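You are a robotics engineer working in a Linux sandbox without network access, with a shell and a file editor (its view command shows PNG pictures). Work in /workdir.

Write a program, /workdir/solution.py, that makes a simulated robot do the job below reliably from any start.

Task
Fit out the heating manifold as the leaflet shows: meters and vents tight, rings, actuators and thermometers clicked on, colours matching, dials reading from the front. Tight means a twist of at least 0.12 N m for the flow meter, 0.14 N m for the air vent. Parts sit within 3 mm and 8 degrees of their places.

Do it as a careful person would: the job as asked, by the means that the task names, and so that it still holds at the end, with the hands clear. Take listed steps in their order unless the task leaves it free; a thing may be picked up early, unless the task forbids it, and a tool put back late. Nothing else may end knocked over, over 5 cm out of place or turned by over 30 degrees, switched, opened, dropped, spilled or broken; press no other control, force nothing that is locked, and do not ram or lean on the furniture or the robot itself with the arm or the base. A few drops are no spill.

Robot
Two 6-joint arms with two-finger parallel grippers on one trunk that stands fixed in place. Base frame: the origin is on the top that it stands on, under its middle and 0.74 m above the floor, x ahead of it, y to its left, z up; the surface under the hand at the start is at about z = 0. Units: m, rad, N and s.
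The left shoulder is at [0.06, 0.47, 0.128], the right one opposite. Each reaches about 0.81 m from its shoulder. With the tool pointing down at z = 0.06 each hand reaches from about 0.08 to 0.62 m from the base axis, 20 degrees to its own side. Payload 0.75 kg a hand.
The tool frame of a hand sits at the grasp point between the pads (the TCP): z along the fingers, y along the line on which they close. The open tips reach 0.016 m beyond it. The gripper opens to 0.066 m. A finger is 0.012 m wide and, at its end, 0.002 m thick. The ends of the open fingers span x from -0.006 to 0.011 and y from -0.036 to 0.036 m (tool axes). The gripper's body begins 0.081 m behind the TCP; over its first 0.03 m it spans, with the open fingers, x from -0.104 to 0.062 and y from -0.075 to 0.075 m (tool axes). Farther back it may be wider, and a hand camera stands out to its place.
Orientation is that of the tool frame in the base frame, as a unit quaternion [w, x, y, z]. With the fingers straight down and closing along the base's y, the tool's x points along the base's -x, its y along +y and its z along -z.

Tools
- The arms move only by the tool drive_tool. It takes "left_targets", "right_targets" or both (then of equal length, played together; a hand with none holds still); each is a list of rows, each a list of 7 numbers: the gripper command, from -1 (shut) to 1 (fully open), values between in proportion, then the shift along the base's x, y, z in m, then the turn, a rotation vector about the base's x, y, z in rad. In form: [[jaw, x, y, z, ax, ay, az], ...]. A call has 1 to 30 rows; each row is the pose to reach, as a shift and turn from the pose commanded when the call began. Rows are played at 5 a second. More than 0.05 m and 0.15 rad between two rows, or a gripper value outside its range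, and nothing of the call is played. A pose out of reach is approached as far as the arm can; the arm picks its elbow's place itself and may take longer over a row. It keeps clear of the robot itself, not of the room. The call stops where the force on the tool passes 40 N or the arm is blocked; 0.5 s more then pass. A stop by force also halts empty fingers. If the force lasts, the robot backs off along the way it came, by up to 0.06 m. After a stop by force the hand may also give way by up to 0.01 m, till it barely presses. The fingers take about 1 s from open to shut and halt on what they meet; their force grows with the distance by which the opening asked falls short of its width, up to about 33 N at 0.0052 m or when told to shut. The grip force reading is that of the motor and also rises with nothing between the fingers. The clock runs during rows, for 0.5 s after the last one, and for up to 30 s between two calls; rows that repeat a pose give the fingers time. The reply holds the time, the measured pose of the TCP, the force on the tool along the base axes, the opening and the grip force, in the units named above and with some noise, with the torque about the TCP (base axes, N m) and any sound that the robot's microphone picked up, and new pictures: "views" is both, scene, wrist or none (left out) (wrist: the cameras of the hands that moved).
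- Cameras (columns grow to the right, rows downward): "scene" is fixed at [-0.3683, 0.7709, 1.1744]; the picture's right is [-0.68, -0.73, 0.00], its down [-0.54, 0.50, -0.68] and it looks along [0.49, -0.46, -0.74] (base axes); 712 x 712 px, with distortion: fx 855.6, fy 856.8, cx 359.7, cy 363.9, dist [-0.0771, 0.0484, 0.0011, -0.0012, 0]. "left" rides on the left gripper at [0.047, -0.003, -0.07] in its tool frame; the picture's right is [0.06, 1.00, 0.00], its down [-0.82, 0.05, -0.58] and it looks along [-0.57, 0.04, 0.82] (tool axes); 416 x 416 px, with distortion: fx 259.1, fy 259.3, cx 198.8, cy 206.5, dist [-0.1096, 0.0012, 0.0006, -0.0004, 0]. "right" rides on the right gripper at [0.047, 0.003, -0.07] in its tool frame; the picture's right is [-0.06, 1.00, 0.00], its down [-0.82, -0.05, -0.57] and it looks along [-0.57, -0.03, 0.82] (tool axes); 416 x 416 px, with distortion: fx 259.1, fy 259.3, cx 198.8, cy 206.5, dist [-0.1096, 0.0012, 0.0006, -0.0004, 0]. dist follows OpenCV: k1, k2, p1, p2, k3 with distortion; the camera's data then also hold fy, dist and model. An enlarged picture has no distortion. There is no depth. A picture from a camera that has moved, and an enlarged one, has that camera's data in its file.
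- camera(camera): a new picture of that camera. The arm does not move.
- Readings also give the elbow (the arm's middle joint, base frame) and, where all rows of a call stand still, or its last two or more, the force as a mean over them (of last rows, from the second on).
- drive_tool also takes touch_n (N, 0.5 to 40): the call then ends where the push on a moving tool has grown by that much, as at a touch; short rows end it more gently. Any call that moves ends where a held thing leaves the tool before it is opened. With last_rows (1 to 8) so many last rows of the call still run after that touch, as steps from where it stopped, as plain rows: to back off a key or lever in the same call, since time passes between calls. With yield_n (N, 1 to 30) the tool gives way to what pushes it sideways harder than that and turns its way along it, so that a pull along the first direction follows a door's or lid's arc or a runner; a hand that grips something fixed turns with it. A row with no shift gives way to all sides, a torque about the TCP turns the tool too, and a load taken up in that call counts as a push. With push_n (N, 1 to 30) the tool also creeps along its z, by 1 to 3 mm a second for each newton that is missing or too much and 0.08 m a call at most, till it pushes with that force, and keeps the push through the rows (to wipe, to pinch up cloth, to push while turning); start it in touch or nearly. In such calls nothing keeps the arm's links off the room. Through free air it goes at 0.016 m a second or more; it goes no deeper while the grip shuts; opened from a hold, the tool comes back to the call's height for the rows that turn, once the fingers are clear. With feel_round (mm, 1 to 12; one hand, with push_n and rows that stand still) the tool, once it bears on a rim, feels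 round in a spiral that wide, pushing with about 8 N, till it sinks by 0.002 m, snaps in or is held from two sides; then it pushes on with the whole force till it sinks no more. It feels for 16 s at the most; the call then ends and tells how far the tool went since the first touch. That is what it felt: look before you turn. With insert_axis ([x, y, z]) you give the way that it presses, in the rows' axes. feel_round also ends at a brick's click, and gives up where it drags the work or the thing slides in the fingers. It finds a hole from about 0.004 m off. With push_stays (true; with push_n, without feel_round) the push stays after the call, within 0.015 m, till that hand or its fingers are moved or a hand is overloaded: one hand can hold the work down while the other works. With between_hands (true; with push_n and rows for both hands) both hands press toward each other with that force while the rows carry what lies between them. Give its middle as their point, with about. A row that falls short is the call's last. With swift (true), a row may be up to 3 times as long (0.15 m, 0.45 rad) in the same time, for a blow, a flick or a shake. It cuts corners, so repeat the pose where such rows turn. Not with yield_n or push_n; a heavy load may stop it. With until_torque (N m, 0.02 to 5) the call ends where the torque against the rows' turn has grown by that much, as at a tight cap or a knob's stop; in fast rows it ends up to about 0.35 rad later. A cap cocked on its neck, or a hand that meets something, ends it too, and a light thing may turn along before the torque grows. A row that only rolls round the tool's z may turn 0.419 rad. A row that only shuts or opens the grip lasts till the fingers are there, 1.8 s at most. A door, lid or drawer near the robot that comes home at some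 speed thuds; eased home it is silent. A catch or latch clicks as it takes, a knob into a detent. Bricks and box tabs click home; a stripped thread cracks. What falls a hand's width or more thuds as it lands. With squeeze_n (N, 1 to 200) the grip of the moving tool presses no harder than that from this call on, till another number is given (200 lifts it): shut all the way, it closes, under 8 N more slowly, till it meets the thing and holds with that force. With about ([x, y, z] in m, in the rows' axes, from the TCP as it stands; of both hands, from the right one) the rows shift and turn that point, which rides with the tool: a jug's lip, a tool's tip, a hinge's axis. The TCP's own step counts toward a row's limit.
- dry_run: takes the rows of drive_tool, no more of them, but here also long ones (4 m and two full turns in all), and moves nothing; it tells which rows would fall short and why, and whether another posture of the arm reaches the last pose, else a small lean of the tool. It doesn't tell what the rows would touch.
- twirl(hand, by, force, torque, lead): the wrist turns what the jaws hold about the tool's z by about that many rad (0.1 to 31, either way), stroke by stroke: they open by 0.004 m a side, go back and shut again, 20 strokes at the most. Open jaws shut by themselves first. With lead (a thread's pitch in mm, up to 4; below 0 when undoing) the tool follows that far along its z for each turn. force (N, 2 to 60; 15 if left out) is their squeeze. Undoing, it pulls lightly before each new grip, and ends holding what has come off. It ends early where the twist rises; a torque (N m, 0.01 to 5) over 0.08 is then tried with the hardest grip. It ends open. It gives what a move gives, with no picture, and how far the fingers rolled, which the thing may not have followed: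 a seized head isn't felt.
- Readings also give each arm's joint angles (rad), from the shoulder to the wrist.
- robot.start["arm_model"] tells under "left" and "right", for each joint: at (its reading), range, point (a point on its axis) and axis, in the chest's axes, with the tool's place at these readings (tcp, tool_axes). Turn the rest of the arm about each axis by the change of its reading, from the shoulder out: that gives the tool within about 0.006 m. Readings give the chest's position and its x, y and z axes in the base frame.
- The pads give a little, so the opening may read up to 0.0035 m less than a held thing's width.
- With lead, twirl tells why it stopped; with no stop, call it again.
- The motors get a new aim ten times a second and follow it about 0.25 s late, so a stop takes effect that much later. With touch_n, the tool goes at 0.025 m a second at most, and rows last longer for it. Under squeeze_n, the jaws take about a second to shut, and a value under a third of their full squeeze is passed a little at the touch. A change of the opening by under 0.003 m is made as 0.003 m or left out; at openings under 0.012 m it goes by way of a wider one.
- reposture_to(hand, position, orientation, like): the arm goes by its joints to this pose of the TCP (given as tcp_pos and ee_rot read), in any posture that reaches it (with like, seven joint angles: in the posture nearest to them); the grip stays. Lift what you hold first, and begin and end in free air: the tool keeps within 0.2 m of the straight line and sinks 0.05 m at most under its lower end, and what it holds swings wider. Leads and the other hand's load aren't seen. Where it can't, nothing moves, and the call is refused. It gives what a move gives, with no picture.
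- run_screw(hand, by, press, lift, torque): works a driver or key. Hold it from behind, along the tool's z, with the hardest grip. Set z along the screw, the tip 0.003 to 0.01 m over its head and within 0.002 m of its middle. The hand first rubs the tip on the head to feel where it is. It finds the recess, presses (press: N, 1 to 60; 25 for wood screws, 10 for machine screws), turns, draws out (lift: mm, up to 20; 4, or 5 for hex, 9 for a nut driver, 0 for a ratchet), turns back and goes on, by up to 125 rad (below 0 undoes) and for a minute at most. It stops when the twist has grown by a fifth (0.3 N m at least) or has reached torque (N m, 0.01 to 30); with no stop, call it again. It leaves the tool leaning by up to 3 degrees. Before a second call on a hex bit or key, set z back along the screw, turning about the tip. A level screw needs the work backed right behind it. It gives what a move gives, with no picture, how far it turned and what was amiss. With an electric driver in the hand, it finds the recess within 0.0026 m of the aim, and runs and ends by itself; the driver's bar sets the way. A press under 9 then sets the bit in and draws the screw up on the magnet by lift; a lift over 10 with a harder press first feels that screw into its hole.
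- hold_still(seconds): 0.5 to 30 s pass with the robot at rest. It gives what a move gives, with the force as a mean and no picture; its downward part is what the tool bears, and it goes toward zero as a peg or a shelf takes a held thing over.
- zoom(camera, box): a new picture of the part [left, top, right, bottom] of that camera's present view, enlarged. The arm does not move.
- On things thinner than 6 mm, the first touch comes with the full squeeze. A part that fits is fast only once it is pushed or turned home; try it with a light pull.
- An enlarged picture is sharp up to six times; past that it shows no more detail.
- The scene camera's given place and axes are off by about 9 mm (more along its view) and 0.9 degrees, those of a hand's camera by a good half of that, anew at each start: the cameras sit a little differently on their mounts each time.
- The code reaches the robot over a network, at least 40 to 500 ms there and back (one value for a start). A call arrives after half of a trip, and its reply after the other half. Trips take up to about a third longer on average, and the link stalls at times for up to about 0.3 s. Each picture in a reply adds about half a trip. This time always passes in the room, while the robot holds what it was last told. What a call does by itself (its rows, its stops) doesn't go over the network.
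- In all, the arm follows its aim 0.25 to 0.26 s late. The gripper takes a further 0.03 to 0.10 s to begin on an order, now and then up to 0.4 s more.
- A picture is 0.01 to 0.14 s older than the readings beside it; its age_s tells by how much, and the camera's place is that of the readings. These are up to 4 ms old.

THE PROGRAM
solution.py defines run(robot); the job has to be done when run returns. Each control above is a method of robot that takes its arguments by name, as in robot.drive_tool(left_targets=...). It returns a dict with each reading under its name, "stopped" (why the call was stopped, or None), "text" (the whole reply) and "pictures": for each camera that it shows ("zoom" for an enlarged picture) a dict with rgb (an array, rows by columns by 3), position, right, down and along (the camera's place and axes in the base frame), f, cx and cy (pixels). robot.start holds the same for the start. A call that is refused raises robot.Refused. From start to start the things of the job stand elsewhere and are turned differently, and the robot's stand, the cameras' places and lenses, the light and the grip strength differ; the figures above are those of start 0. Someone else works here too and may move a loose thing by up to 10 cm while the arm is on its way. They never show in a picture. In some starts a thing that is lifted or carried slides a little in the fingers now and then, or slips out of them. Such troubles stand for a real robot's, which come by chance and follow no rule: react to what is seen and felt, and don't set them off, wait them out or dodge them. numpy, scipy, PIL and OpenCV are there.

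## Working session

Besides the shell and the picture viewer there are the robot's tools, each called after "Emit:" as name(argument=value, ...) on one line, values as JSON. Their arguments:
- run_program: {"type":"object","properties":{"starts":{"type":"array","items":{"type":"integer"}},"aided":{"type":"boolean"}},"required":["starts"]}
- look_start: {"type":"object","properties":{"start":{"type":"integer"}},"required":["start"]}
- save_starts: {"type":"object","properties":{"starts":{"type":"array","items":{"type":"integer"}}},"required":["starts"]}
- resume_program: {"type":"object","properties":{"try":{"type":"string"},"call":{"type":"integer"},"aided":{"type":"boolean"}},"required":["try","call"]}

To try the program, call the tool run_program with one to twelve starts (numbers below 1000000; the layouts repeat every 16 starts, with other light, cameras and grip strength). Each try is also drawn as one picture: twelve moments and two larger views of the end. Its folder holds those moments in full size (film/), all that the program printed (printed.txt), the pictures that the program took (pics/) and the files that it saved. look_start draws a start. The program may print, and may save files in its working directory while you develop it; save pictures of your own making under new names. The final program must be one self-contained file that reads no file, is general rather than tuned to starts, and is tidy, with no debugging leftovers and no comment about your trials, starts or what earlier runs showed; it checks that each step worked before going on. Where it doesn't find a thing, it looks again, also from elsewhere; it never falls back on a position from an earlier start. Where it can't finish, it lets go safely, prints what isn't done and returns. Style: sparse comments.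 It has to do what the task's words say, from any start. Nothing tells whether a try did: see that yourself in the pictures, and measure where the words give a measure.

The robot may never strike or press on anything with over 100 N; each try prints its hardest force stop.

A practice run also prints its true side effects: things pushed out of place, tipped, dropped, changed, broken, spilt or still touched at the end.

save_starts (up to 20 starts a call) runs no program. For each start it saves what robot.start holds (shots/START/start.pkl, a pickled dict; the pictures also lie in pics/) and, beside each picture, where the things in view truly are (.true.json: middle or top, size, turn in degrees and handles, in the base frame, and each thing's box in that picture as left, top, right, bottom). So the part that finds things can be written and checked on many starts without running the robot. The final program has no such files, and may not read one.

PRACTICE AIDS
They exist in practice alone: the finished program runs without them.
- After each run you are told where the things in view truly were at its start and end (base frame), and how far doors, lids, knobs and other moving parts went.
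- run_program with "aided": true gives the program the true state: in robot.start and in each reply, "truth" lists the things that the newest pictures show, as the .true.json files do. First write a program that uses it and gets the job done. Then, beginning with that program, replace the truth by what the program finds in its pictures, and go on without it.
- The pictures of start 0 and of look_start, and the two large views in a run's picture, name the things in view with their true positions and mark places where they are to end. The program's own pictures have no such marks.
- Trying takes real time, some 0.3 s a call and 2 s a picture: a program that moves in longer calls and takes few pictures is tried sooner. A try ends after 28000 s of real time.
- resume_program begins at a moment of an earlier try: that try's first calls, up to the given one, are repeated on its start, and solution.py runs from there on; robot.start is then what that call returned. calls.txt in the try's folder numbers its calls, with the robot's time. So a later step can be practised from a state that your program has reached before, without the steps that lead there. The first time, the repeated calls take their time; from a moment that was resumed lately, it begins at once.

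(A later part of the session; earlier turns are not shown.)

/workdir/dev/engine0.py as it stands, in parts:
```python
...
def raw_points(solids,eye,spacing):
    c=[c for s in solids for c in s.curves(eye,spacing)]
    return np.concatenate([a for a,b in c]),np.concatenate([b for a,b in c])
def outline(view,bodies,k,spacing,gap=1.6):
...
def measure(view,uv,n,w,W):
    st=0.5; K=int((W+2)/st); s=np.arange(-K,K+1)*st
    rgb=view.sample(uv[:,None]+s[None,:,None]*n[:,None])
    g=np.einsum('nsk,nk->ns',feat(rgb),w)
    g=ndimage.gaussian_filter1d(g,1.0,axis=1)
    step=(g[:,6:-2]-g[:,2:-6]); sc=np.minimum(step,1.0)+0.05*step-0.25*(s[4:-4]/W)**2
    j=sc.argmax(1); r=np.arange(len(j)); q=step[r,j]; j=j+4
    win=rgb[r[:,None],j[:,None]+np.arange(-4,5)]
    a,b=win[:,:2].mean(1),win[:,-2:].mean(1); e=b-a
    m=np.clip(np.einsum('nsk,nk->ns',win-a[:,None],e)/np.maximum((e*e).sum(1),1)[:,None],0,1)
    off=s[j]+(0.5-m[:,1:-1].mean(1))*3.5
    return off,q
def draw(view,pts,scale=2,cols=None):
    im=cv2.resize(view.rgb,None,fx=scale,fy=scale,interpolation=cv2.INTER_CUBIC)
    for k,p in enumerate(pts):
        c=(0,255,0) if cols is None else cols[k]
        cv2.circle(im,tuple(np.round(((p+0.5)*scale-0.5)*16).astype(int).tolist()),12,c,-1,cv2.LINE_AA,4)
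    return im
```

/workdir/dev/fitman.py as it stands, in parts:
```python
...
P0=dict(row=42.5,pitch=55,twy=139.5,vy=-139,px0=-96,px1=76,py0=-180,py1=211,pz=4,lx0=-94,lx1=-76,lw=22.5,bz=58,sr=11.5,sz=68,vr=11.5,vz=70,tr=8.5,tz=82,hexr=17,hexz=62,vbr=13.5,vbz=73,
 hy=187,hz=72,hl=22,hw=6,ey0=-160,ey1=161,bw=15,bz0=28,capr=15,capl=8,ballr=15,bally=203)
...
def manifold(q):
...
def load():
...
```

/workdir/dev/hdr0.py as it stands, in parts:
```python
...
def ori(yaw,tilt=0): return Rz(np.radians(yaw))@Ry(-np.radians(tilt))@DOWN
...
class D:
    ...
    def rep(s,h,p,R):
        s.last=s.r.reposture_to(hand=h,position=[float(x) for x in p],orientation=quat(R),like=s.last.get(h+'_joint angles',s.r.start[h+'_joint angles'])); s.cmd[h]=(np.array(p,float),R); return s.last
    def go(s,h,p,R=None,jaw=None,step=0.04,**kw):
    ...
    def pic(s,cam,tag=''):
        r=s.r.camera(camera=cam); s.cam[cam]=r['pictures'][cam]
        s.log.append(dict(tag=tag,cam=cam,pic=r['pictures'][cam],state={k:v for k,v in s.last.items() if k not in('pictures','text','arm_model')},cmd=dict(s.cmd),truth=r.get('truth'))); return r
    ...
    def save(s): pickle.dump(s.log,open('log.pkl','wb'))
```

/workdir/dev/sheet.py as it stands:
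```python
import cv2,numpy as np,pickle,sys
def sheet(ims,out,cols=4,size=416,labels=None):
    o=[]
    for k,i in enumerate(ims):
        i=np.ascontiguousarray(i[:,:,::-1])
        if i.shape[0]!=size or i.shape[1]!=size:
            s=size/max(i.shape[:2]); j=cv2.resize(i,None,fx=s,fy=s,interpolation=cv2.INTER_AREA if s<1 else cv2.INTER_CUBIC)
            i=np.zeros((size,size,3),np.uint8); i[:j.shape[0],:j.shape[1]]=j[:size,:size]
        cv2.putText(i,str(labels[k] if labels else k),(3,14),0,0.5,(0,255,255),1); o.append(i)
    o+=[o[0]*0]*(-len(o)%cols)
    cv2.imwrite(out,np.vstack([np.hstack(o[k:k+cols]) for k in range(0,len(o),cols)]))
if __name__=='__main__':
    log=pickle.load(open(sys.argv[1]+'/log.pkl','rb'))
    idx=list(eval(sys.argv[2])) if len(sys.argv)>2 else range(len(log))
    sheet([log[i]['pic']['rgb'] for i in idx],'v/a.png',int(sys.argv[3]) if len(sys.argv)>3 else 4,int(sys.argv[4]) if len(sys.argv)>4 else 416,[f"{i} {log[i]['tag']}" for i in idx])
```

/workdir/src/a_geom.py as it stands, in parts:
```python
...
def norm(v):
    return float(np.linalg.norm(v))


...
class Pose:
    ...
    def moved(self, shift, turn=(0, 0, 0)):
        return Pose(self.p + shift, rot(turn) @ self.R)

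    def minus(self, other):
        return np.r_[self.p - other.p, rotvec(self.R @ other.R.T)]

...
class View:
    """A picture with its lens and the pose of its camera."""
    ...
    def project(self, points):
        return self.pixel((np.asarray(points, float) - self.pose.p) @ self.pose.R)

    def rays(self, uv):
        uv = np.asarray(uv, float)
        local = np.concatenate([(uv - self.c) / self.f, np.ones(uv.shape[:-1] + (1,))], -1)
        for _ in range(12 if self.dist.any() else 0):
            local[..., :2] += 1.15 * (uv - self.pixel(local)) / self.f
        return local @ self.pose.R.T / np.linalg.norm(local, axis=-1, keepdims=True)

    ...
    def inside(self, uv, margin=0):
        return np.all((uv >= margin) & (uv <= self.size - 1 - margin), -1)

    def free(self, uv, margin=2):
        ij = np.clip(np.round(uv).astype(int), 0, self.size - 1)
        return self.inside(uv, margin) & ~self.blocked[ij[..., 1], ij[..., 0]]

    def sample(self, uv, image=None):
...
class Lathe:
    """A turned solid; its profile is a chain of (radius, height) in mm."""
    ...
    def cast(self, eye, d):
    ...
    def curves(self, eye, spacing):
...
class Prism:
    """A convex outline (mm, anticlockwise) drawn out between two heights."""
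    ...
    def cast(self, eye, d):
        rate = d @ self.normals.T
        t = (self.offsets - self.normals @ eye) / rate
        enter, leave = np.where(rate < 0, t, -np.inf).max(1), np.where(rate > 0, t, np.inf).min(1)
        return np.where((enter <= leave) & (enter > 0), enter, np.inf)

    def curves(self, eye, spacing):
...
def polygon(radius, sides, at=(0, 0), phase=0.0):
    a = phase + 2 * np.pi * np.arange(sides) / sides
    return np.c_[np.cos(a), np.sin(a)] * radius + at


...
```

View /workdir/v/a.png

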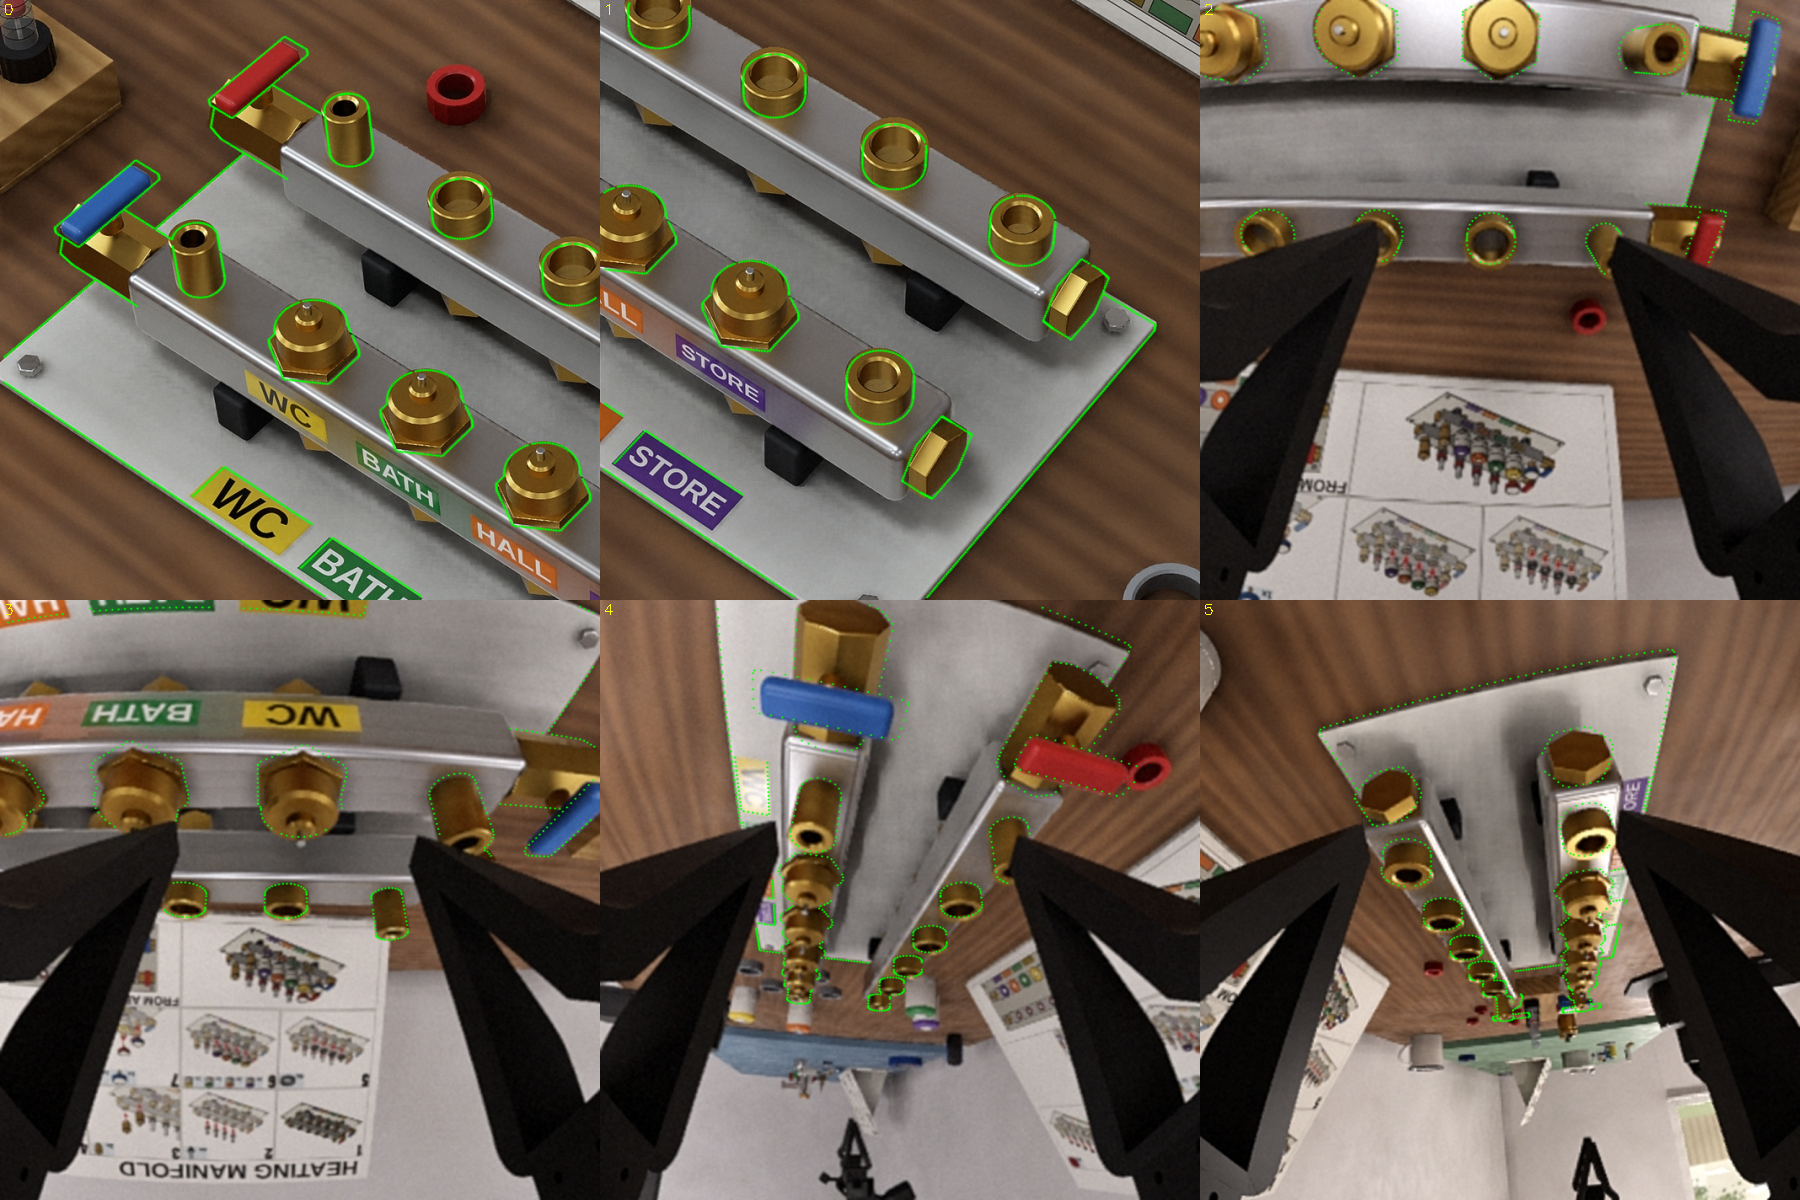

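```bash
cd /workdir; cat > dev/fitgen.py <<'E'
def fitparams(V,build,P0,fixed,groups,Ws=(6,4,3,2,2,1.5),psig=2.0,others=None,verbose=True):
    """V: list of (view, group); build(q)-> list of (solids,pose); groups share a camera correction"""
    q=dict(P0); names=[k for k in q if k not in fixed]; ng=max(g for v,g in V)+1
    for W in Ws:
        B=build(q); Bs=[build({**q,k:q[k]+1e-4}) for k in names]
        J=[];r=[];out=[]
        for v,g in V:
            o=[]
            for b in range(len(B)):
                S,M=B[b]
                sp=max(2.5*np.linalg.norm(v.pose.p-M.p)/v.f[0],0.0006); z=max(1,min(3,v.f[0]/np.linalg.norm(v.pose.p-M.p)/1500))
                i,L,uv,n,w,s=outline(v,B,b,sp)
                if not len(i): continue
                off,qq=measure(v,uv,n,w,W*z); ok=(qq>0.3)
                i,L,uv,n,off=i[ok],L[ok],uv[ok],n[ok],off[ok]
                if not len(i): continue
                j=np.zeros((len(i),len(names)+6*ng)); P=M(L)
                eye=M.inv()(v.pose.p); n0=len(raw_points(S,eye,sp)[0])
                for k,B2 in enumerate(Bs):
                    S2,M2=B2[b]; L2=raw_points(S2,eye,sp)[0]
                    if len(L2)==n0: j[:,k]=((v.project(M2(L2[i]))-uv)*n).sum(1)/1e-4
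                p0=v.pose
                for k in range(6):
                    e=np.zeros(6); e[k]=1e-6; v.pose=p0.moved(e[:3],e[3:]); j[:,len(names)+6*g+k]=((v.project(P)-uv)*n).sum(1)/1e-6
                v.pose=p0
                J.append(j/z); r.append(off/z); o.append((uv,n,off/z))
            out.append(o)
        J=np.concatenate(J); r=np.concatenate(r); x=np.zeros(J.shape[1])
        pr=np.r_[np.full(len(names),1/psig**2),np.tile([1/.01**2]*3+[1/.05**2]*3,ng)]
        for it in range(12):
            e=r-J@x; c=max(W*0.8**it,0.5); w=1/(1+(e/c)**2)**2
            A=J.T@(J*w[:,None])+np.diag(pr); x=np.linalg.solve(A,J.T@(w*r))
        for k,nm in enumerate(names): q[nm]+=x[k]
        for v,g in V:
            e=x[len(names)+6*g:][:6]; v.pose=v.pose.moved(e[:3],e[3:])
        if verbose: print(W,len(r),'med',np.median(np.abs(r)).round(3))
    sd=np.sqrt(np.diag(np.linalg.inv(A)))
    print(', '.join(f'{k}={q[k]:.2f}'+('?' if sd[j]>0.5 else '') for j,k in enumerate(names)))
    return q,out
def drawres(v,o,scale):
    if not o: return v.rgb
    uv=np.concatenate([a[0] for a in o]); off=np.concatenate([a[2] for a in o])
    return draw(v,uv,scale,[(0,255,0) if abs(e)<0.6 else (255,0,255) for e in off])
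E
cat > dev/fitman2.py <<'E'
exec(open('/workdir/dev/fitman.py').read().split("if __name__")[0])
exec(open('/workdir/dev/fitgen.py').read())
P0.update(sz=69.5,hl=18,hw=5,stemr=5,stemz=79,pinz=85,fy0=-100,fy1=108,fw=9,fl=7,outr=13,outz=18,slw=19,slz0=35,slz1=50,lo=0,hx=0)
def build(q):
    S=manifold(q); g=type('o',(),q)
    for k,c in enumerate(('yellow','green','orange','purple')):
        y=(1.5-k)*g.pitch
        S.append(Lathe('brass',[(g.stemr,g.vbz),(g.stemr,g.stemz-1),(g.stemr-1,g.stemz),(0,g.stemz)],(-g.row,y)))
        S.append(Lathe('steel',[(1.5,g.stemz),(1.5,g.pinz),(0,g.pinz)],(-g.row,y)))
        S.append(box(c,-g.row-g.bw-0.1,-g.row,y-g.slw,y+g.slw,g.slz0,g.slz1))
        for x in(-g.row,g.row): S.append(Prism('brass',polygon(g.outr,6,(x,y)),g.outz,g.bz0))
    for x in(-g.row,g.row):
        for y in(g.fy0,g.fy1): S.append(box('black',x-g.fw,x+g.fw,y-g.fl,y+g.fl,g.pz,g.bz0))
    return [(S,M)]
M=Pose([.3126,.0654,0])
V=[(v,g) for v,g,e in load()]
q,out=fitparams(V,build,P0,['pitch','pz','lo','hx'],None,Ws=(10,8,6,4,3,2,1.5,1.5))
pickle.dump(q,open('dev/manq.pkl','wb'))
for v,g in V[1::4]: print(g,np.round(v.pose.minus(v.given)*[1e3,1e3,1e3,57.3,57.3,57.3],1))
sheet([drawres(V[k][0],out[k],1 if k<2 else 2) for k in (0,1,6,10,18,22)],'v/a.png',3,600)
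E
time python3 dev/fitman2.py
```

```text
10 7839 med 1.74
8 8006 med 0.316
6 7775 med 0.251
4 7509 med 0.208
3 7300 med 0.177
2 7007 med 0.151
1.5 6711 med 0.136
1.5 6704 med 0.136
row=42.41, twy=140.11, vy=-137.92, px0=-97.11, px1=76.90, py0=-179.50, py1=209.80, lx0=-94.62, lx1=-76.43, lw=23.13, bz=58.03, sr=12.37, sz=65.18, vr=11.52, vz=70.29, tr=8.88, tz=82.30, hexr=16.44, hexz=61.54, vbr=12.94, vbz=73.84, hy=187.12, hz=70.46, hl=19.80, hw=6.21, ey0=-160.25, ey1=165.46, bw=17.49, bz0=27.06, capr=13.98, capl=7.42, ballr=14.55, bally=205.08, stemr=9.68?, stemz=75.79, pinz=83.62, fy0=-106.49, fy1=109.15, fw=19.24, fl=3.18, outr=10.84, outz=9.26, slw=19.84, slz0=35.16, slz1=50.00?
0 [ 2.3 -6.1  7.8  0.3 -0.1 -0.1]
1 [-0.7  0.2  7.4 -0.   0.8 -0.8]
2 [-3.   1.   5.   0.7  1.  -0.2]
3 [-2.6  7.1  4.2 -0.1 -0.  -0.3]
4 [ 6.9 -7.4  4.1  2.   1.9  2.1]
5 [ 32.2 -18.9   2.    5.1  11.2   3. ]
6 [ 3.7 -1.1  1.   2.7  2.3 -0.8]
real	2m8.077s
user	1m52.991s
sys	0m0.390s
```

View /workdir/v/a.png

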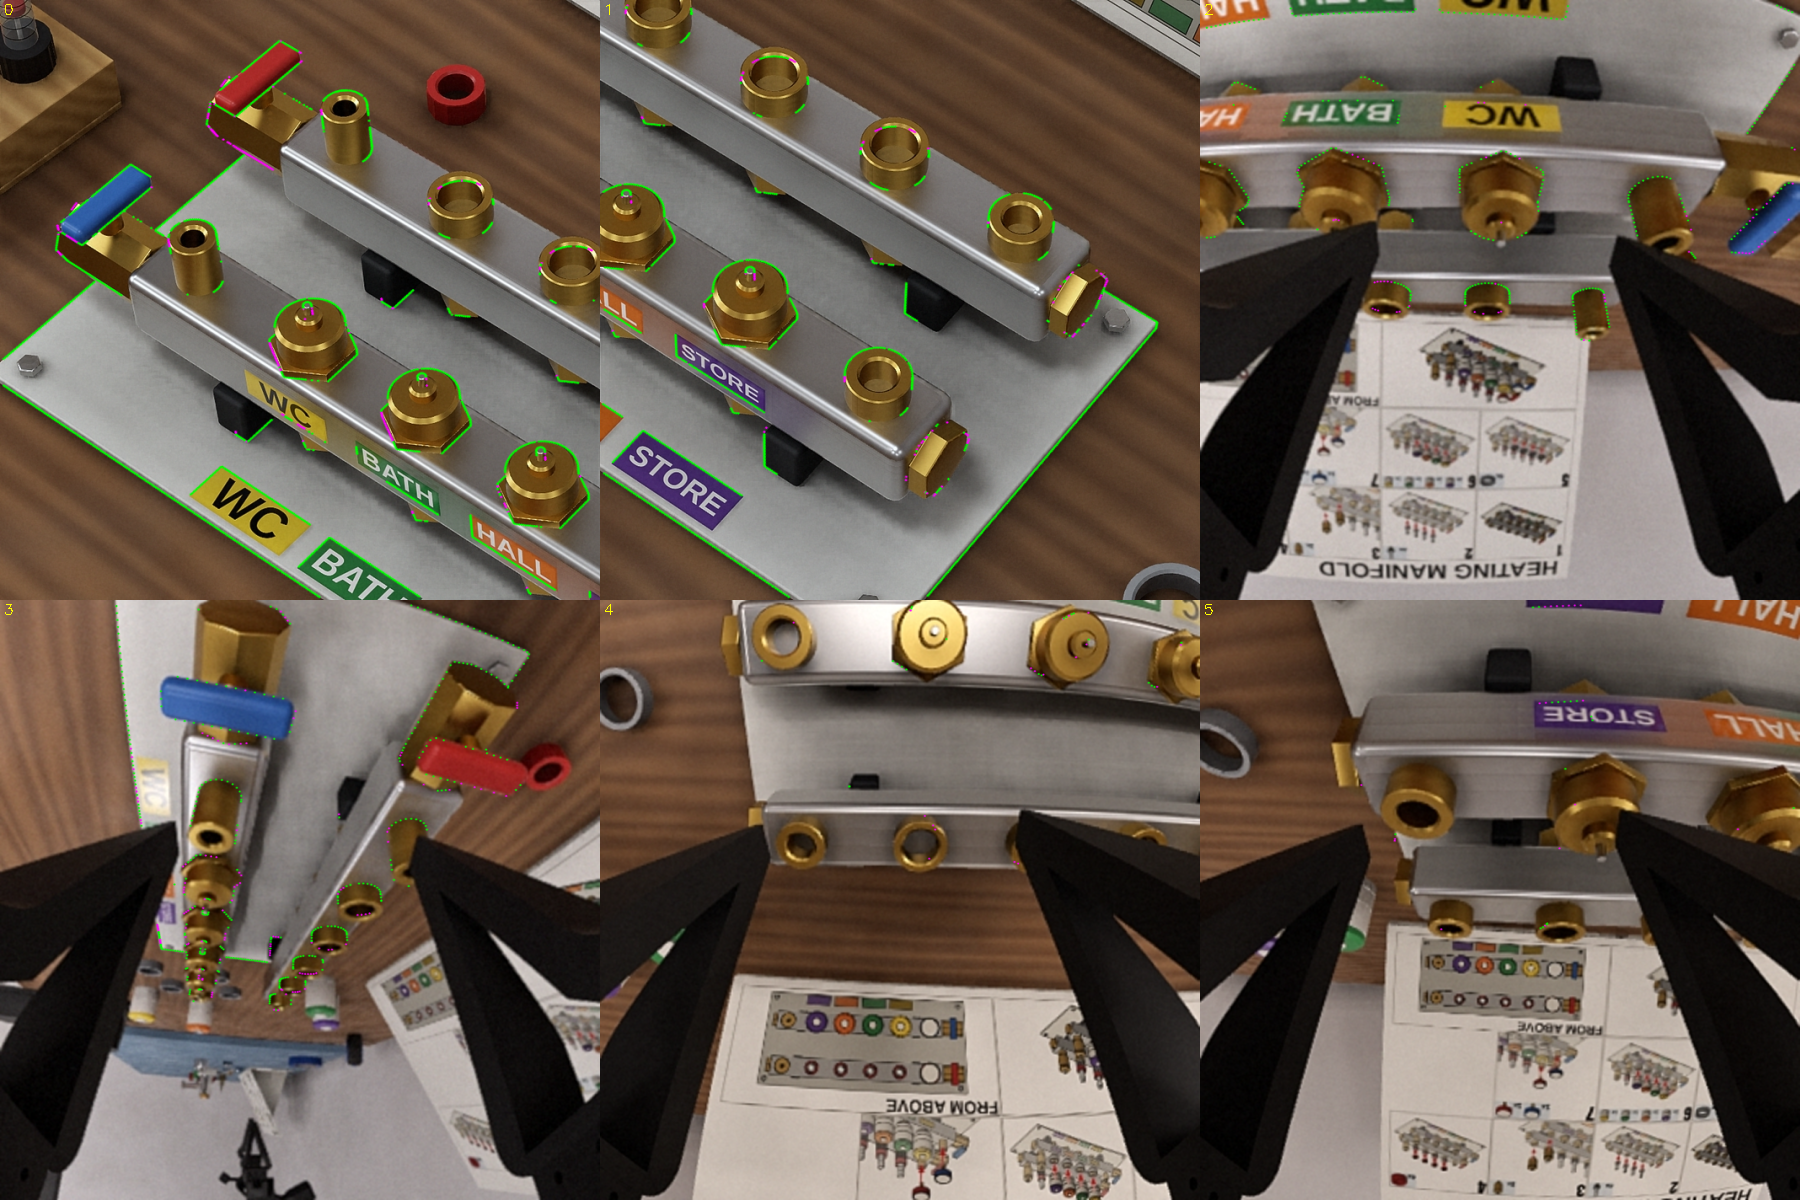

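```bash
cd /workdir; cat > src/b_fit.py <<'E'


# ---------------------------------------------------------------- fitting solids to pictures

# Usual colour of each stuff, and the spread of its log brightness, red/green and green/blue.
COLOURS = {
    "wood": ((120, 82, 55), (0.25, 0.05, 0.07)),
    "plate": ((165, 163, 158), (0.25, 0.04, 0.06)),
    "steel": ((150, 142, 135), (0.45, 0.05, 0.12)),
    "brass": ((150, 108, 35), (0.50, 0.10, 0.20)),
    "black": ((22, 20, 20), (0.30, 0.05, 0.07)),
    "red": ((165, 25, 28), (0.30, 0.20, 0.10)),
    "blue": ((40, 95, 185), (0.30, 0.15, 0.12)),
    "yellow": ((205, 175, 35), (0.25, 0.05, 0.25)),
    "green": ((35, 130, 60), (0.25, 0.20, 0.15)),
    "orange": ((215, 105, 30), (0.25, 0.10, 0.20)),
    "purple": ((90, 45, 145), (0.25, 0.12, 0.18)),
    "white": ((180, 172, 165), (0.25, 0.04, 0.06)),
    "grey": ((105, 103, 105), (0.45, 0.06, 0.08)),
    "tray": ((160, 115, 60), (0.25, 0.05, 0.10)),
    "glass": ((130, 112, 100), (0.35, 0.10, 0.14)),
    "dial": ((215, 210, 210), (0.15, 0.04, 0.05)),
}
STUFF = list(COLOURS)


def features(rgb):
    log = np.log(np.asarray(rgb, np.float32) + 10)
    return np.stack([log.mean(-1), log[..., 0] - log[..., 1], log[..., 1] - log[..., 2]], -1)


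MEAN = features([colour for colour, _ in COLOURS.values()])
SPREAD = np.array([spread for _, spread in COLOURS.values()])


class Outline:
    """The points where the chosen bodies show a clean edge between two stuffs."""

    def __init__(self, view, bodies, chosen, step=3.0, gap=1.6, margin=3):
        eye = view.pose.p
        points, tangents, source = [], [], []
        for k in chosen:
            solids, pose = bodies[k]
            local = pose.inv()(eye)
            for solid in solids:
                spacing = step * norm(local - solid.middle) / view.f[0]
                for p, t in solid.curves(local, spacing):
                    points.append(pose(p))
                    tangents.append(t @ pose.R.T)
                    source.append(np.full(len(p), k))
        points, tangents, source = map(np.concatenate, (points, tangents, source))
        uv = view.project(points)
        along = view.project(points + 1e-5 * tangents) - uv
        length = np.linalg.norm(along, axis=1)
        normal = np.c_[along[:, 1], -along[:, 0]] / np.maximum(length, 1e-12)[:, None]
        ahead = (points - eye) @ view.pose.axis > 0.5 * np.linalg.norm(points - eye, axis=1)
        keep = np.flatnonzero(ahead & (length > 1e-9) & (view.free(uv, margin) if margin > 0
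                                                         else view.inside(uv, margin)))

        def both_sides(width):
            probes = np.r_[uv[keep] - width * normal[keep], uv[keep] + width * normal[keep]]
            return [a.reshape(2, -1) for a in cast(bodies, eye, view.rays(probes))]

        depth, stuff, _ = both_sides(0.08)
        miss = np.abs(depth.min(0) - np.linalg.norm(points[keep] - eye, axis=1))
        good = (stuff[0] != stuff[1]) & (miss < 0.002 + 0.01 * depth.min(0))
        keep, stuff = keep[good], stuff[:, good]
        change = MEAN[stuff[1]] - MEAN[stuff[0]]
        weight = change / (SPREAD[stuff[0]] ** 2 + SPREAD[stuff[1]] ** 2)
        contrast = np.sum(weight * change, 1)
        good = (both_sides(gap)[1] == stuff).all(0) & (contrast > 3)
        keep = keep[good]
        self.points, self.normal, self.source = points[keep], normal[keep], source[keep]
        self.stuff = stuff[:, good]
        self.weight = weight[good] / contrast[good, None]

    def __len__(self):
        return len(self.points)

    def measure(self, view, uv, reach):
        """How far along its normal each edge lies in the picture, and how strong it is (1: as expected)."""
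        s = np.arange(-int(2 * reach) - 4, int(2 * reach) + 5) / 2
        rgb = view.sample(uv[:, None] + s[None, :, None] * self.normal[:, None])
        level = ndimage.gaussian_filter1d(np.einsum("nsk,nk->ns", features(rgb), self.weight), 1.0, axis=1)
        rise = level[:, 6:-2] - level[:, 2:-6]
        best = (np.minimum(rise, 0.7) + 0.1 * rise - 0.2 * (s[4:-4] / reach) ** 2).argmax(1)
        row = np.arange(len(best))
        window = rgb[row[:, None], best[:, None] + np.arange(9)]
        before = window[:, :2].mean(1)
        change = window[:, -2:].mean(1) - before
        share = np.einsum("nsk,nk->ns", window - before[:, None], change)
        share = np.clip(share / np.maximum((change ** 2).sum(1), 1)[:, None], 0, 1)
        return s[best + 4] + (0.5 - share[:, 1:-1].mean(1)) * 3.5, rise[row, best]


class Fit:
    """Moves some bodies together, about a pivot, until their outline lies on the picture's edges.

    freedom has one row (shift, turn) for each way in which they may move, one sigma long.
    """

    def __init__(self, view, bodies, chosen, pivot, freedom, step=3.0):
        self.view, self.bodies, self.chosen, self.step = view, bodies, list(chosen), step
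        self.pivot, self.freedom = np.array(pivot, float), np.array(freedom, float)
        self.x = np.zeros(len(self.freedom))
        self.covariance = np.eye(len(self.x))
        self.count, self.share = 0, 0.0

    def motion(self, x=None):
        twist = (self.x if x is None else x) @ self.freedom
        R = rot(twist[3:])
        return Pose(self.pivot + twist[:3] - R @ self.pivot, R)

    def outline(self, step, **options):
        move = self.motion()
        bodies = [(solids, move * pose if k in self.chosen else pose)
                  for k, (solids, pose) in enumerate(self.bodies)]
        edges = Outline(self.view, bodies, self.chosen, step, **options)
        edges.rest = move.inv()(edges.points)
        return edges

    def flow(self, edges):
        uv = self.view.project(self.motion()(edges.rest))
        return uv, np.stack([(self.view.project(self.motion(self.x + 1e-4 * e)(edges.rest)) - uv) / 1e-4
                             for e in np.eye(len(self.x))], -1)

    def search(self, widths=(7, 4), tries=2500):
        """Random search through the freedom, for a start that is many pixels off."""
        rng = np.random.default_rng(0)
        edges = self.outline(self.step * 1.5, margin=-15)
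        if len(edges) < 8:
            return self
        some = rng.permutation(len(edges))[:260]
        uv, flow = (a[some] for a in self.flow(edges))
        normal, weight = edges.normal[some], edges.weight[some].astype(np.float32)
        metric = np.einsum("nik,nil->kl", flow, flow) / len(uv)
        trials = rng.normal(size=(tries, len(self.x))) * 1.3 - self.x
        trials[0] = 0
        size = self.view.size
        for width in widths:
            blurred = features(cv2.GaussianBlur(self.view.image, (0, 0), width / 2.5))
            jitter = np.linalg.cholesky(np.linalg.inv(metric * len(self.x) / width ** 2 + 4 * np.eye(len(self.x))))
            for _ in range(2):
                at = uv + np.einsum("nik,tk->tni", flow, trials)
                rise, seen = 0, True
                for side in (-1, 1):
                    ij = np.round(at + side * 0.55 * width * normal).astype(np.int32)
                    u, v = np.clip(ij[..., 0], 0, size[0] - 1), np.clip(ij[..., 1], 0, size[1] - 1)
                    seen = seen & (u == ij[..., 0]) & (v == ij[..., 1]) & ~self.view.blocked[v, u]
                    rise = rise + side * np.einsum("tnk,nk->tn", blurred[v, u], weight)
                score = np.where(seen, np.clip(rise, -0.6, 0.6), 0.08).mean(1)
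                score -= 0.004 * np.sum((trials + self.x) ** 2, 1)
                top = trials[np.argsort(-score)[:20]]
                children = np.repeat(top, max(tries // 80, 4), 0)
                trials = np.r_[top, children + rng.normal(size=children.shape) @ jitter.T * 0.8]
        self.x = self.x + top[0]
        return self

    def refine(self, reaches=(4, 2.5, 1.5)):
        edges = None
        for reach in reaches:
            if edges is None or drift > 0.7:
                edges, drift = self.outline(self.step), 0.0
            self.count, self.share = 0, 0.0
            if len(edges) < 8:
                return self
            uv, flow = self.flow(edges)
            offset, strength = edges.measure(self.view, uv, reach)
            slope = np.einsum("nik,ni->nk", flow, edges.normal)
            trust = np.clip((strength - 0.15) / 0.25, 0, 1)
            change = np.zeros(len(self.x))
            for k in range(8):
                scale = max(reach * 0.7 ** k, 0.3 * reach, 0.55)
                weight = trust / (1 + ((offset - slope @ change) / scale) ** 2) ** 2 / 0.8 ** 2
                normal = slope.T @ (slope * weight[:, None]) + np.eye(len(self.x))
                change = np.linalg.solve(normal, slope.T @ (weight * offset) - self.x)
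            self.x = self.x + change
            drift += np.abs(slope @ change).mean()
            self.edges, self.covariance = edges, np.linalg.inv(normal)
            self.hits = (strength > 0.22) & (np.abs(offset - slope @ change) < 0.9)
            self.count, self.share = int(self.hits.sum()), float(self.hits.mean())
        return self


def freedom(shift, turn=(0, 0, 0), frame=None):
    """Rows of a Fit's freedom from the sigmas along and about the axes of a frame."""
    frame = np.eye(3) if frame is None else frame
    sigmas = np.r_[np.broadcast_to(shift, 3), np.broadcast_to(turn, 3)]
    return (np.kron(np.eye(2), frame.T) * sigmas[:, None])[sigmas > 0]
E
cat dev/hdr0.py - > solution.py <<'E'
def run(robot):
    d=D(robot); rng=np.random.default_rng(1)
    pickle.dump({k:v for k,v in robot.start.items()},open('start.pkl','wb'))
    d.rep('left',[0.25,0.47,0.25],ori(0)); d.rep('right',[0.25,-0.47,0.25],ori(0))
    r=d.pic('scene','scene')
    P=r['pictures']['scene']
    for h,s in(('left',1),('right',-1)):
        d.pic(h,'open')
        k=0
        while k<36:
            p=np.array([rng.uniform(0.2,0.36),0.06+s*rng.uniform(0,0.3) if s>0 else rng.uniform(-0.25,0.02),rng.uniform(0.13,0.22)])
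            if np.hypot(p[0]-0.06,p[1]-0.47*s)>0.55: continue
            az=np.degrees(np.arctan2(0.06-p[1],0.36-p[0]))
            R=ori(az+rng.uniform(-40,40),rng.choice([0,0,0,rng.uniform(-10,25)]))
            d.go(h,p,R); robot.hold_still(seconds=0.5); d.last=robot.hold_still(seconds=0.5); d.pic(h,'m'); k+=1
            if k%6==0:
                for dd in ([0.01,0,0],[0,0.01,0],[-0.01,0,0],[0,-0.01,0]):
                    p=p+dd; d.go(h,p,R); d.last=robot.hold_still(seconds=0.5); d.pic(h,'small')
        d.go(h,[0.25,0.47*s,0.25],ori(0))
        d.go(h,[0.35,0.47*s,0.3],ori(0,50))
        for j in (1,0.5,0,-0.3,-0.6,-1):
            d.go(h,[0.35,0.47*s,0.3],jaw=j); d.last=robot.hold_still(seconds=0.5); d.pic(h,'jaw')
        d.go(h,[0.25,0.47*s,0.25],ori(0),jaw=1)
    d.save()
E
```

```text
(no output)
```

Emit:
run_program(starts=[13,8,15])

```text
start 13: the program ran to its end; ended at 417 s after 479 calls; force stops 0; side effects: none; picture: runs/005_start13/film.png
truly, at the start (base frame, m): lock collar middle [0.44, 0.226, 0.006], turned 83.0 degrees; lock collar middle [0.468, 0.572, 0.006], turned 81.0 degrees; lock collar middle [0.388, 0.631, 0.006], turned -78.0 degrees; lock collar middle [0.431, 0.483, 0.006], turned -88.0 degrees; flow meter middle [0.34, 0.523, 0.05], turned -94.0 degrees; valve adapter ring middle [0.197, -0.185, 0.006], turned -94.0 degrees; yellow actuator middle [0.179, -0.318, 0.026], turned -89.0 degrees; flow meter middle [0.337, 0.47, 0.05], turned -94.0 degrees; valve adapter ring middle [0.223, -0.258, 0.006], turned -96.0 degrees; green actuator middle [0.431, -0.171, 0.026], turned -117.0 degrees; flow meter middle [0.333, 0.417, 0.05], turned -94.0 degrees; valve adapter ring middle [0.288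, -0.188, 0.006], turned -109.0 degrees; orange actuator middle [0.271, -0.36, 0.026], turned -115.0 degrees; flow meter middle [0.33, 0.364, 0.05], turned -94.0 degrees; valve adapter ring middle [0.313, -0.26, 0.006], turned -109.0 degrees; purple actuator middle [0.464, -0.245, 0.026], turned -54.0 degrees
truly, at the end (base frame, m): lock collar middle [0.44, 0.226, 0.006], turned 83.0 degrees; lock collar middle [0.468, 0.572, 0.006], turned 81.0 degrees; lock collar middle [0.388, 0.631, 0.006], turned -78.0 degrees; lock collar middle [0.431, 0.483, 0.006], turned -88.0 degrees; flow meter middle [0.34, 0.523, 0.05], turned -94.0 degrees; valve adapter ring middle [0.197, -0.185, 0.006], turned -94.0 degrees; yellow actuator middle [0.179, -0.318, 0.026], turned -89.0 degrees; flow meter middle [0.337, 0.47, 0.05], turned -94.0 degrees; valve adapter ring middle [0.223, -0.258, 0.006], turned -96.0 degrees; green actuator middle [0.431, -0.171, 0.026], turned -117.0 degrees; flow meter middle [0.333, 0.417, 0.05], turned -94.0 degrees; valve adapter ring middle [0.288, -0.188, 0.006], turned -109.0 degrees; orange actuator middle [0.271, -0.36, 0.026], turned -115.0 degrees; flow meter middle [0.33, 0.364, 0.05], turned -94.0 degrees; valve adapter ring middle [0.313, -0.26, 0.006], turned -109.0 degrees; purple actuator middle [0.464, -0.245, 0.026], turned -54.0 degrees

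start 8: the program ran to its end; ended at 520 s after 479 calls; force stops 0; side effects: none; picture: runs/005_start8/film.png
truly, at the start (base frame, m): lock collar middle [0.339, 0.302, 0.006], turned 61.0 degrees; lock collar middle [0.181, 0.197, 0.006], turned 52.0 degrees; lock collar middle [0.439, 0.423, 0.006], turned 6.0 degrees; lock collar middle [0.129, 0.012, 0.006], turned -141.0 degrees; flow meter middle [0.364, 0.548, 0.05], turned -99.0 degrees; valve adapter ring middle [0.189, -0.168, 0.006], turned 174.0 degrees; yellow actuator middle [0.139, -0.326, 0.026], turned -108.0 degrees; flow meter middle [0.356, 0.495, 0.05], turned -99.0 degrees; valve adapter ring middle [0.128, -0.131, 0.006], turned -60.0 degrees; green actuator middle [0.367, -0.16, 0.026], turned -99.0 degrees; flow meter middle [0.347, 0.443, 0.05], turned -99.0 degrees; valve adapter ring middle [0.292, -0.157, 0.006], turned -105.0 degrees; orange actuator middle [0.307, -0.318, 0.026], turned -101.0 degrees; flow meter middle [0.339, 0.39, 0.05], turned -99.0 degrees; valve adapter ring middle [0.24, -0.258, 0.006], turned -106.0 degrees; purple actuator middle [0.383, -0.275, 0.021], turned 177.0 degrees
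truly, at the end (base frame, m): lock collar middle [0.339, 0.302, 0.006], turned 61.0 degrees; lock collar middle [0.181, 0.197, 0.006], turned 52.0 degrees; lock collar middle [0.439, 0.423, 0.006], turned 6.0 degrees; lock collar middle [0.129, 0.012, 0.006], turned -141.0 degrees; flow meter middle [0.364, 0.548, 0.05], turned -99.0 degrees; valve adapter ring middle [0.189, -0.168, 0.006], turned 174.0 degrees; yellow actuator middle [0.139, -0.326, 0.026], turned -108.0 degrees; flow meter middle [0.356, 0.495, 0.05], turned -99.0 degrees; valve adapter ring middle [0.128, -0.131, 0.006], turned -60.0 degrees; green actuator middle [0.367, -0.16, 0.026], turned -99.0 degrees; flow meter middle [0.347, 0.443, 0.05], turned -99.0 degrees; valve adapter ring middle [0.292, -0.157, 0.006], turned -105.0 degrees; orange actuator middle [0.307, -0.318, 0.026], turned -101.0 degrees; flow meter middle [0.339, 0.39, 0.05], turned -99.0 degrees; valve adapter ring middle [0.24, -0.258, 0.006], turned -106.0 degrees; purple actuator middle [0.383, -0.275, 0.021], turned 177.0 degrees

start 15: the program ran to its end; ended at 517 s after 479 calls; force stops 0; side effects: none; picture: runs/005_start15/film.png
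truly, at the start (base frame, m): lock collar middle [0.425, 0.602, 0.006], turned 156.0 degrees; lock collar middle [0.488, 0.385, 0.006], turned 40.0 degrees; lock collar middle [0.333, 0.613, 0.006], turned 149.0 degrees; lock collar middle [0.162, 0.155, 0.006], turned -97.0 degrees; flow meter middle [0.389, 0.481, 0.05], turned -126.0 degrees; valve adapter ring middle [0.153, -0.108, 0.006], turned -124.0 degrees; yellow actuator middle [0.127, -0.317, 0.026], turned -86.0 degrees; flow meter middle [0.358, 0.438, 0.05], turned -126.0 degrees; valve adapter ring middle [0.188, -0.221, 0.006], turned -125.0 degrees; green actuator middle [0.368, -0.159, 0.026], turned -94.0 degrees; flow meter middle [0.327, 0.396, 0.05], turned -126.0 degrees; valve adapter ring middle [0.297, -0.168, 0.006], turned -127.0 degrees; orange actuator middle [0.447, -0.329, 0.026], turned -66.0 degrees; flow meter middle [0.296, 0.353, 0.05], turned -126.0 degrees; valve adapter ring middle [0.286, -0.289, 0.006], turned -57.0 degrees; purple actuator middle [0.371, -0.27, 0.026], turned -95.0 degrees
truly, at the end (base frame, m): lock collar middle [0.425, 0.602, 0.006], turned 156.0 degrees; lock collar middle [0.488, 0.385, 0.006], turned 40.0 degrees; lock collar middle [0.333, 0.613, 0.006], turned 149.0 degrees; lock collar middle [0.162, 0.155, 0.006], turned -97.0 degrees; flow meter middle [0.389, 0.481, 0.05], turned -126.0 degrees; valve adapter ring middle [0.153, -0.108, 0.006], turned -124.0 degrees; yellow actuator middle [0.127, -0.317, 0.026], turned -86.0 degrees; flow meter middle [0.358, 0.438, 0.05], turned -126.0 degrees; valve adapter ring middle [0.188, -0.221, 0.006], turned -125.0 degrees; green actuator middle [0.368, -0.159, 0.026], turned -94.0 degrees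; flow meter middle [0.327, 0.396, 0.05], turned -126.0 degrees; valve adapter ring middle [0.297, -0.168, 0.006], turned -127.0 degrees; orange actuator middle [0.447, -0.329, 0.026], turned -66.0 degrees; flow meter middle [0.296, 0.353, 0.05], turned -126.0 degrees; valve adapter ring middle [0.286, -0.289, 0.006], turned -57.0 degrees; purple actuator middle [0.371, -0.27, 0.026], turned -95.0 degrees
```

```bash
cd /workdir; cat > dev/common.py <<'E'
import sys,pickle,json,glob,time; sys.path.insert(0,'/workdir/dev')
for _f in sorted(glob.glob('/workdir/src/[a-b]_*.py')): exec(open(_f).read())
from sheet import sheet
np.set_printoptions(suppress=True,linewidth=170,precision=3)
U=np.array([1e3,1e3,1e3,57.3,57.3,57.3])
def loadpic(base):
    p=json.load(open(base+'.json')); p['rgb']=cv2.imread(base+'.png')[:,:,::-1].copy(); return p
def drawfit(f,scale=2,im=None):
    v=f.view
    if im is None: im=cv2.resize(v.rgb,None,fx=scale,fy=scale,interpolation=cv2.INTER_CUBIC)
    if not hasattr(f,'edges'): return im
    for p,h in zip(v.project(f.motion()(f.edges.rest)),f.hits):
        cv2.circle(im,tuple(np.round(((p+0.5)*scale-0.5)*16).astype(int).tolist()),14,(0,255,0) if h else (255,0,255),-1,cv2.LINE_AA,4)
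    return im
def darkmask(v): v.blocked=ndimage.binary_dilation(ndimage.binary_opening(v.rgb.max(2)<55,iterations=5),iterations=3)
def readpose(st,h):
    q=st[h+'_ee_rot']; return Pose(st[h+'_tcp_pos'],Rotation.from_quat(list(q[1:])+[q[0]]).as_matrix())
E
cat > dev/man1.py <<'E'
SIDE=np.array([[1,0,0],[0,0,-1],[0,1,0.]])
Q0=dict(row=42.5,pitch=55,twy=140,vy=-138,px0=-97.2,px1=77,py0=-179.5,py1=209.8,pz=4,lx0=-94.6,lx1=-76.4,lw=23.1,bz=58,sr=12.3,sz=70,vr=11.5,vz=70.2,tr=8.9,tz=82.2,hexr=16.5,hexz=61.5,vbr=13,vbz=73.8,
 hy=187.1,hz=69.5,hz0=66.5,hl=19.8,hw=6.2,ey0=-160.2,ey1=165.4,bw=17,bz0=25,capr=14,capl=7.4,ballr=14.5,bally=205,zc=42.5,fy0=-106.5,fy1=109,fw=19,fl=6,outr=11,outz=9.3,slw=19.8,slz0=35.2,slz1=50)
def manifold(q):
    g=type('o',(),q); S=[box('plate',g.px0,g.px1,g.py0,g.py1,0,g.pz)]
    for k,c in enumerate(('yellow','green','orange','purple')):
        y=(1.5-k)*g.pitch
        S.append(box(c,g.lx0,g.lx1,y-g.lw,y+g.lw,g.pz,g.pz+0.2))
        S.append(Lathe('brass',[(g.sr,g.bz),(g.sr,g.sz-.8),(g.sr-.8,g.sz),(0,g.sz)],(g.row,y)))
        S.append(Prism('brass',polygon(g.hexr,6,(-g.row,y)),g.bz,g.hexz))
        S.append(Lathe('brass',[(g.vbr,g.hexz),(g.vbr,g.vbz-1.5),(g.vbr-1.5,g.vbz),(5,g.vbz),(5,78),(1.5,79),(1.5,84),(0,84)],(-g.row,y)))
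        S.append(box(c,-g.row-g.bw-0.1,-g.row-g.bw+0.1,y-g.slw,y+g.slw,g.slz0,g.slz1))
        for x in(-g.row,g.row): S.append(Prism('brass',polygon(g.outr,6,(x,y)),g.outz,g.bz0))
    for x,c in((-g.row,'blue'),(g.row,'red')):
        sec=[(x-g.bw,g.bz0+2),(x-g.bw+2,g.bz0),(x+g.bw-2,g.bz0),(x+g.bw,g.bz0+2),(x+g.bw,g.bz-2),(x+g.bw-2,g.bz),(x-g.bw+2,g.bz),(x-g.bw,g.bz-2)]
        S.append(Prism('steel',sec,-g.ey1,-g.ey0,SIDE,False))
        S.append(Lathe('brass',[(g.vr,g.bz),(g.vr,g.vz-.8),(g.vr-.8,g.vz),(0,g.vz)],(x,g.vy)))
        S.append(Lathe('brass',[(g.tr,g.bz),(g.tr,g.tz-.6),(g.tr-.6,g.tz),(0,g.tz)],(x,g.twy)))
        S.append(box(c,x-g.hl,x+g.hl,g.hy-g.hw,g.hy+g.hw,g.hz0,g.hz))
        S.append(Prism('brass',polygon(g.capr,6,(x,g.zc)),-g.ey0,-g.ey0+g.capl,SIDE))
        S.append(Prism('brass',polygon(g.ballr,8,(x,g.zc)),-g.bally,-g.ey1,SIDE))
        for y in(g.fy0,g.fy1): S.append(box('black',x-g.fw,x+g.fw,y-g.fl,y+g.fl,g.pz,g.bz0))
    return S
E
cat > dev/t3.py <<'E'
exec(open('/workdir/dev/common.py').read()); exec(open('dev/man1.py').read())
S=manifold(Q0); ims=[]; res={}
for s in range(16):
    v=View(loadpic(f'shots/{s}/pics/000_scene')); darkmask(v); t=time.time()
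    best=None
    for y in (-0.1,0.05,0.2,0.35):
        M=Pose([.32,y,0]); f=Fit(v,[(S,M)],[0],M.p,freedom([.06,.06,0],[0,0,.2]),step=4).search((12,8,5),4000)
        M=f.motion()*M; f=Fit(v,[(S,M)],[0],M.p,freedom([.01,.01,.01],[.015,.015,.03]),step=3).search((4,),400).refine()
        if best is None or f.count>best[0].count: best=(f,f.motion()*M)
    f,M=best; res[s]=(M.p,M.R)
    L=[np.hypot(*(M([x,y,0])[:2]-[.06,sy*.47])) for x,y,sy in ((.0425,.14,1),(.0425,.0825,1),(.0425,.0275,1),(.0425,-.0275,1),(.0425,-.0825,1),(.0425,-.138,1),(-.0425,-.138,1),(.0425,-.138,-1),(.0425,-.0825,-1),(.0425,-.0275,-1),(-.0425,-.0275,-1),(-.0425,.0275,-1),(-.0425,.0825,-1))]
    print(s,f.count,round(f.share,2),(M.p*1000).round(0),round(np.degrees(M.yaw),1),(np.array(L)*1000).round(0).astype(int),round(time.time()-t,1))
pickle.dump(res,open('dev/manposes.pkl','wb'))
E
python3 dev/t3.py
```

```text
0 553 0.6 [328.  51.   5.] -0.8 [419 459 500 544 590 637 600 491 536 582 542 593 645] 1.3
1 218 0.58 [298. -49.  -4.] 0.2 [471 519 566 615 664 715 686 399 440 483 439 489 540] 1.2
2 375 0.66 [311.  22.  12.] 0.3 [425 469 513 559 606 656 623 461 505 550 509 560 611] 1.1
3 531 0.62 [252.   9.   0.] 0.6 [396 445 492 542 592 643 618 415 462 510 476 528 581] 1.1
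4 511 0.67 [300. -45.  -6.] -0.7 [471 517 564 612 661 711 681 401 443 487 444 494 545] 1.1
5 522 0.52 [316. -51.  18.] -0.3 [484 531 577 624 673 723 692 409 449 492 446 495 546] 1.2
6 443 0.71 [245. 216.  -2.] -0.2 [255 285 321 362 406 453 417 593 645 697 674 728 782] 1.1
7 535 0.66 [309. -17.  13.] 0.3 [453 498 544 591 640 690 659 429 471 516 472 522 573] 1.2
8 713 0.72 [311.  58.   3.] 0.5 [399 440 483 528 575 623 589 489 535 581 542 593 645] 1.1
9 336 0.5 [317. -44.  10.] -0.0 [480 526 572 619 668 718 687 416 456 499 453 502 552] 1.1
10 298 0.5 [285.  37. -15.] 0.0 [397 441 486 533 581 631 600 456 502 549 513 565 617] 1.1
11 610 0.67 [321.  27. -15.] 0.3 [428 471 514 560 607 656 621 471 514 559 518 568 619] 1.1
12 468 0.66 [315.  -9.   2.] 0.2 [450 495 540 587 635 685 652 439 482 526 483 533 583] 1.1
13 702 0.72 [311.  71. -14.] 0.3 [391 431 473 518 564 612 577 499 544 591 554 605 657] 1.2
14 659 0.75 [297. -47.   8.] -1.3 [472 519 565 613 662 712 682 396 438 483 441 492 543] 1.2
15 604 0.73 [316.  88.   3.] 0.4 [383 422 463 506 552 599 562 516 562 609 572 623 675] 1.1
```

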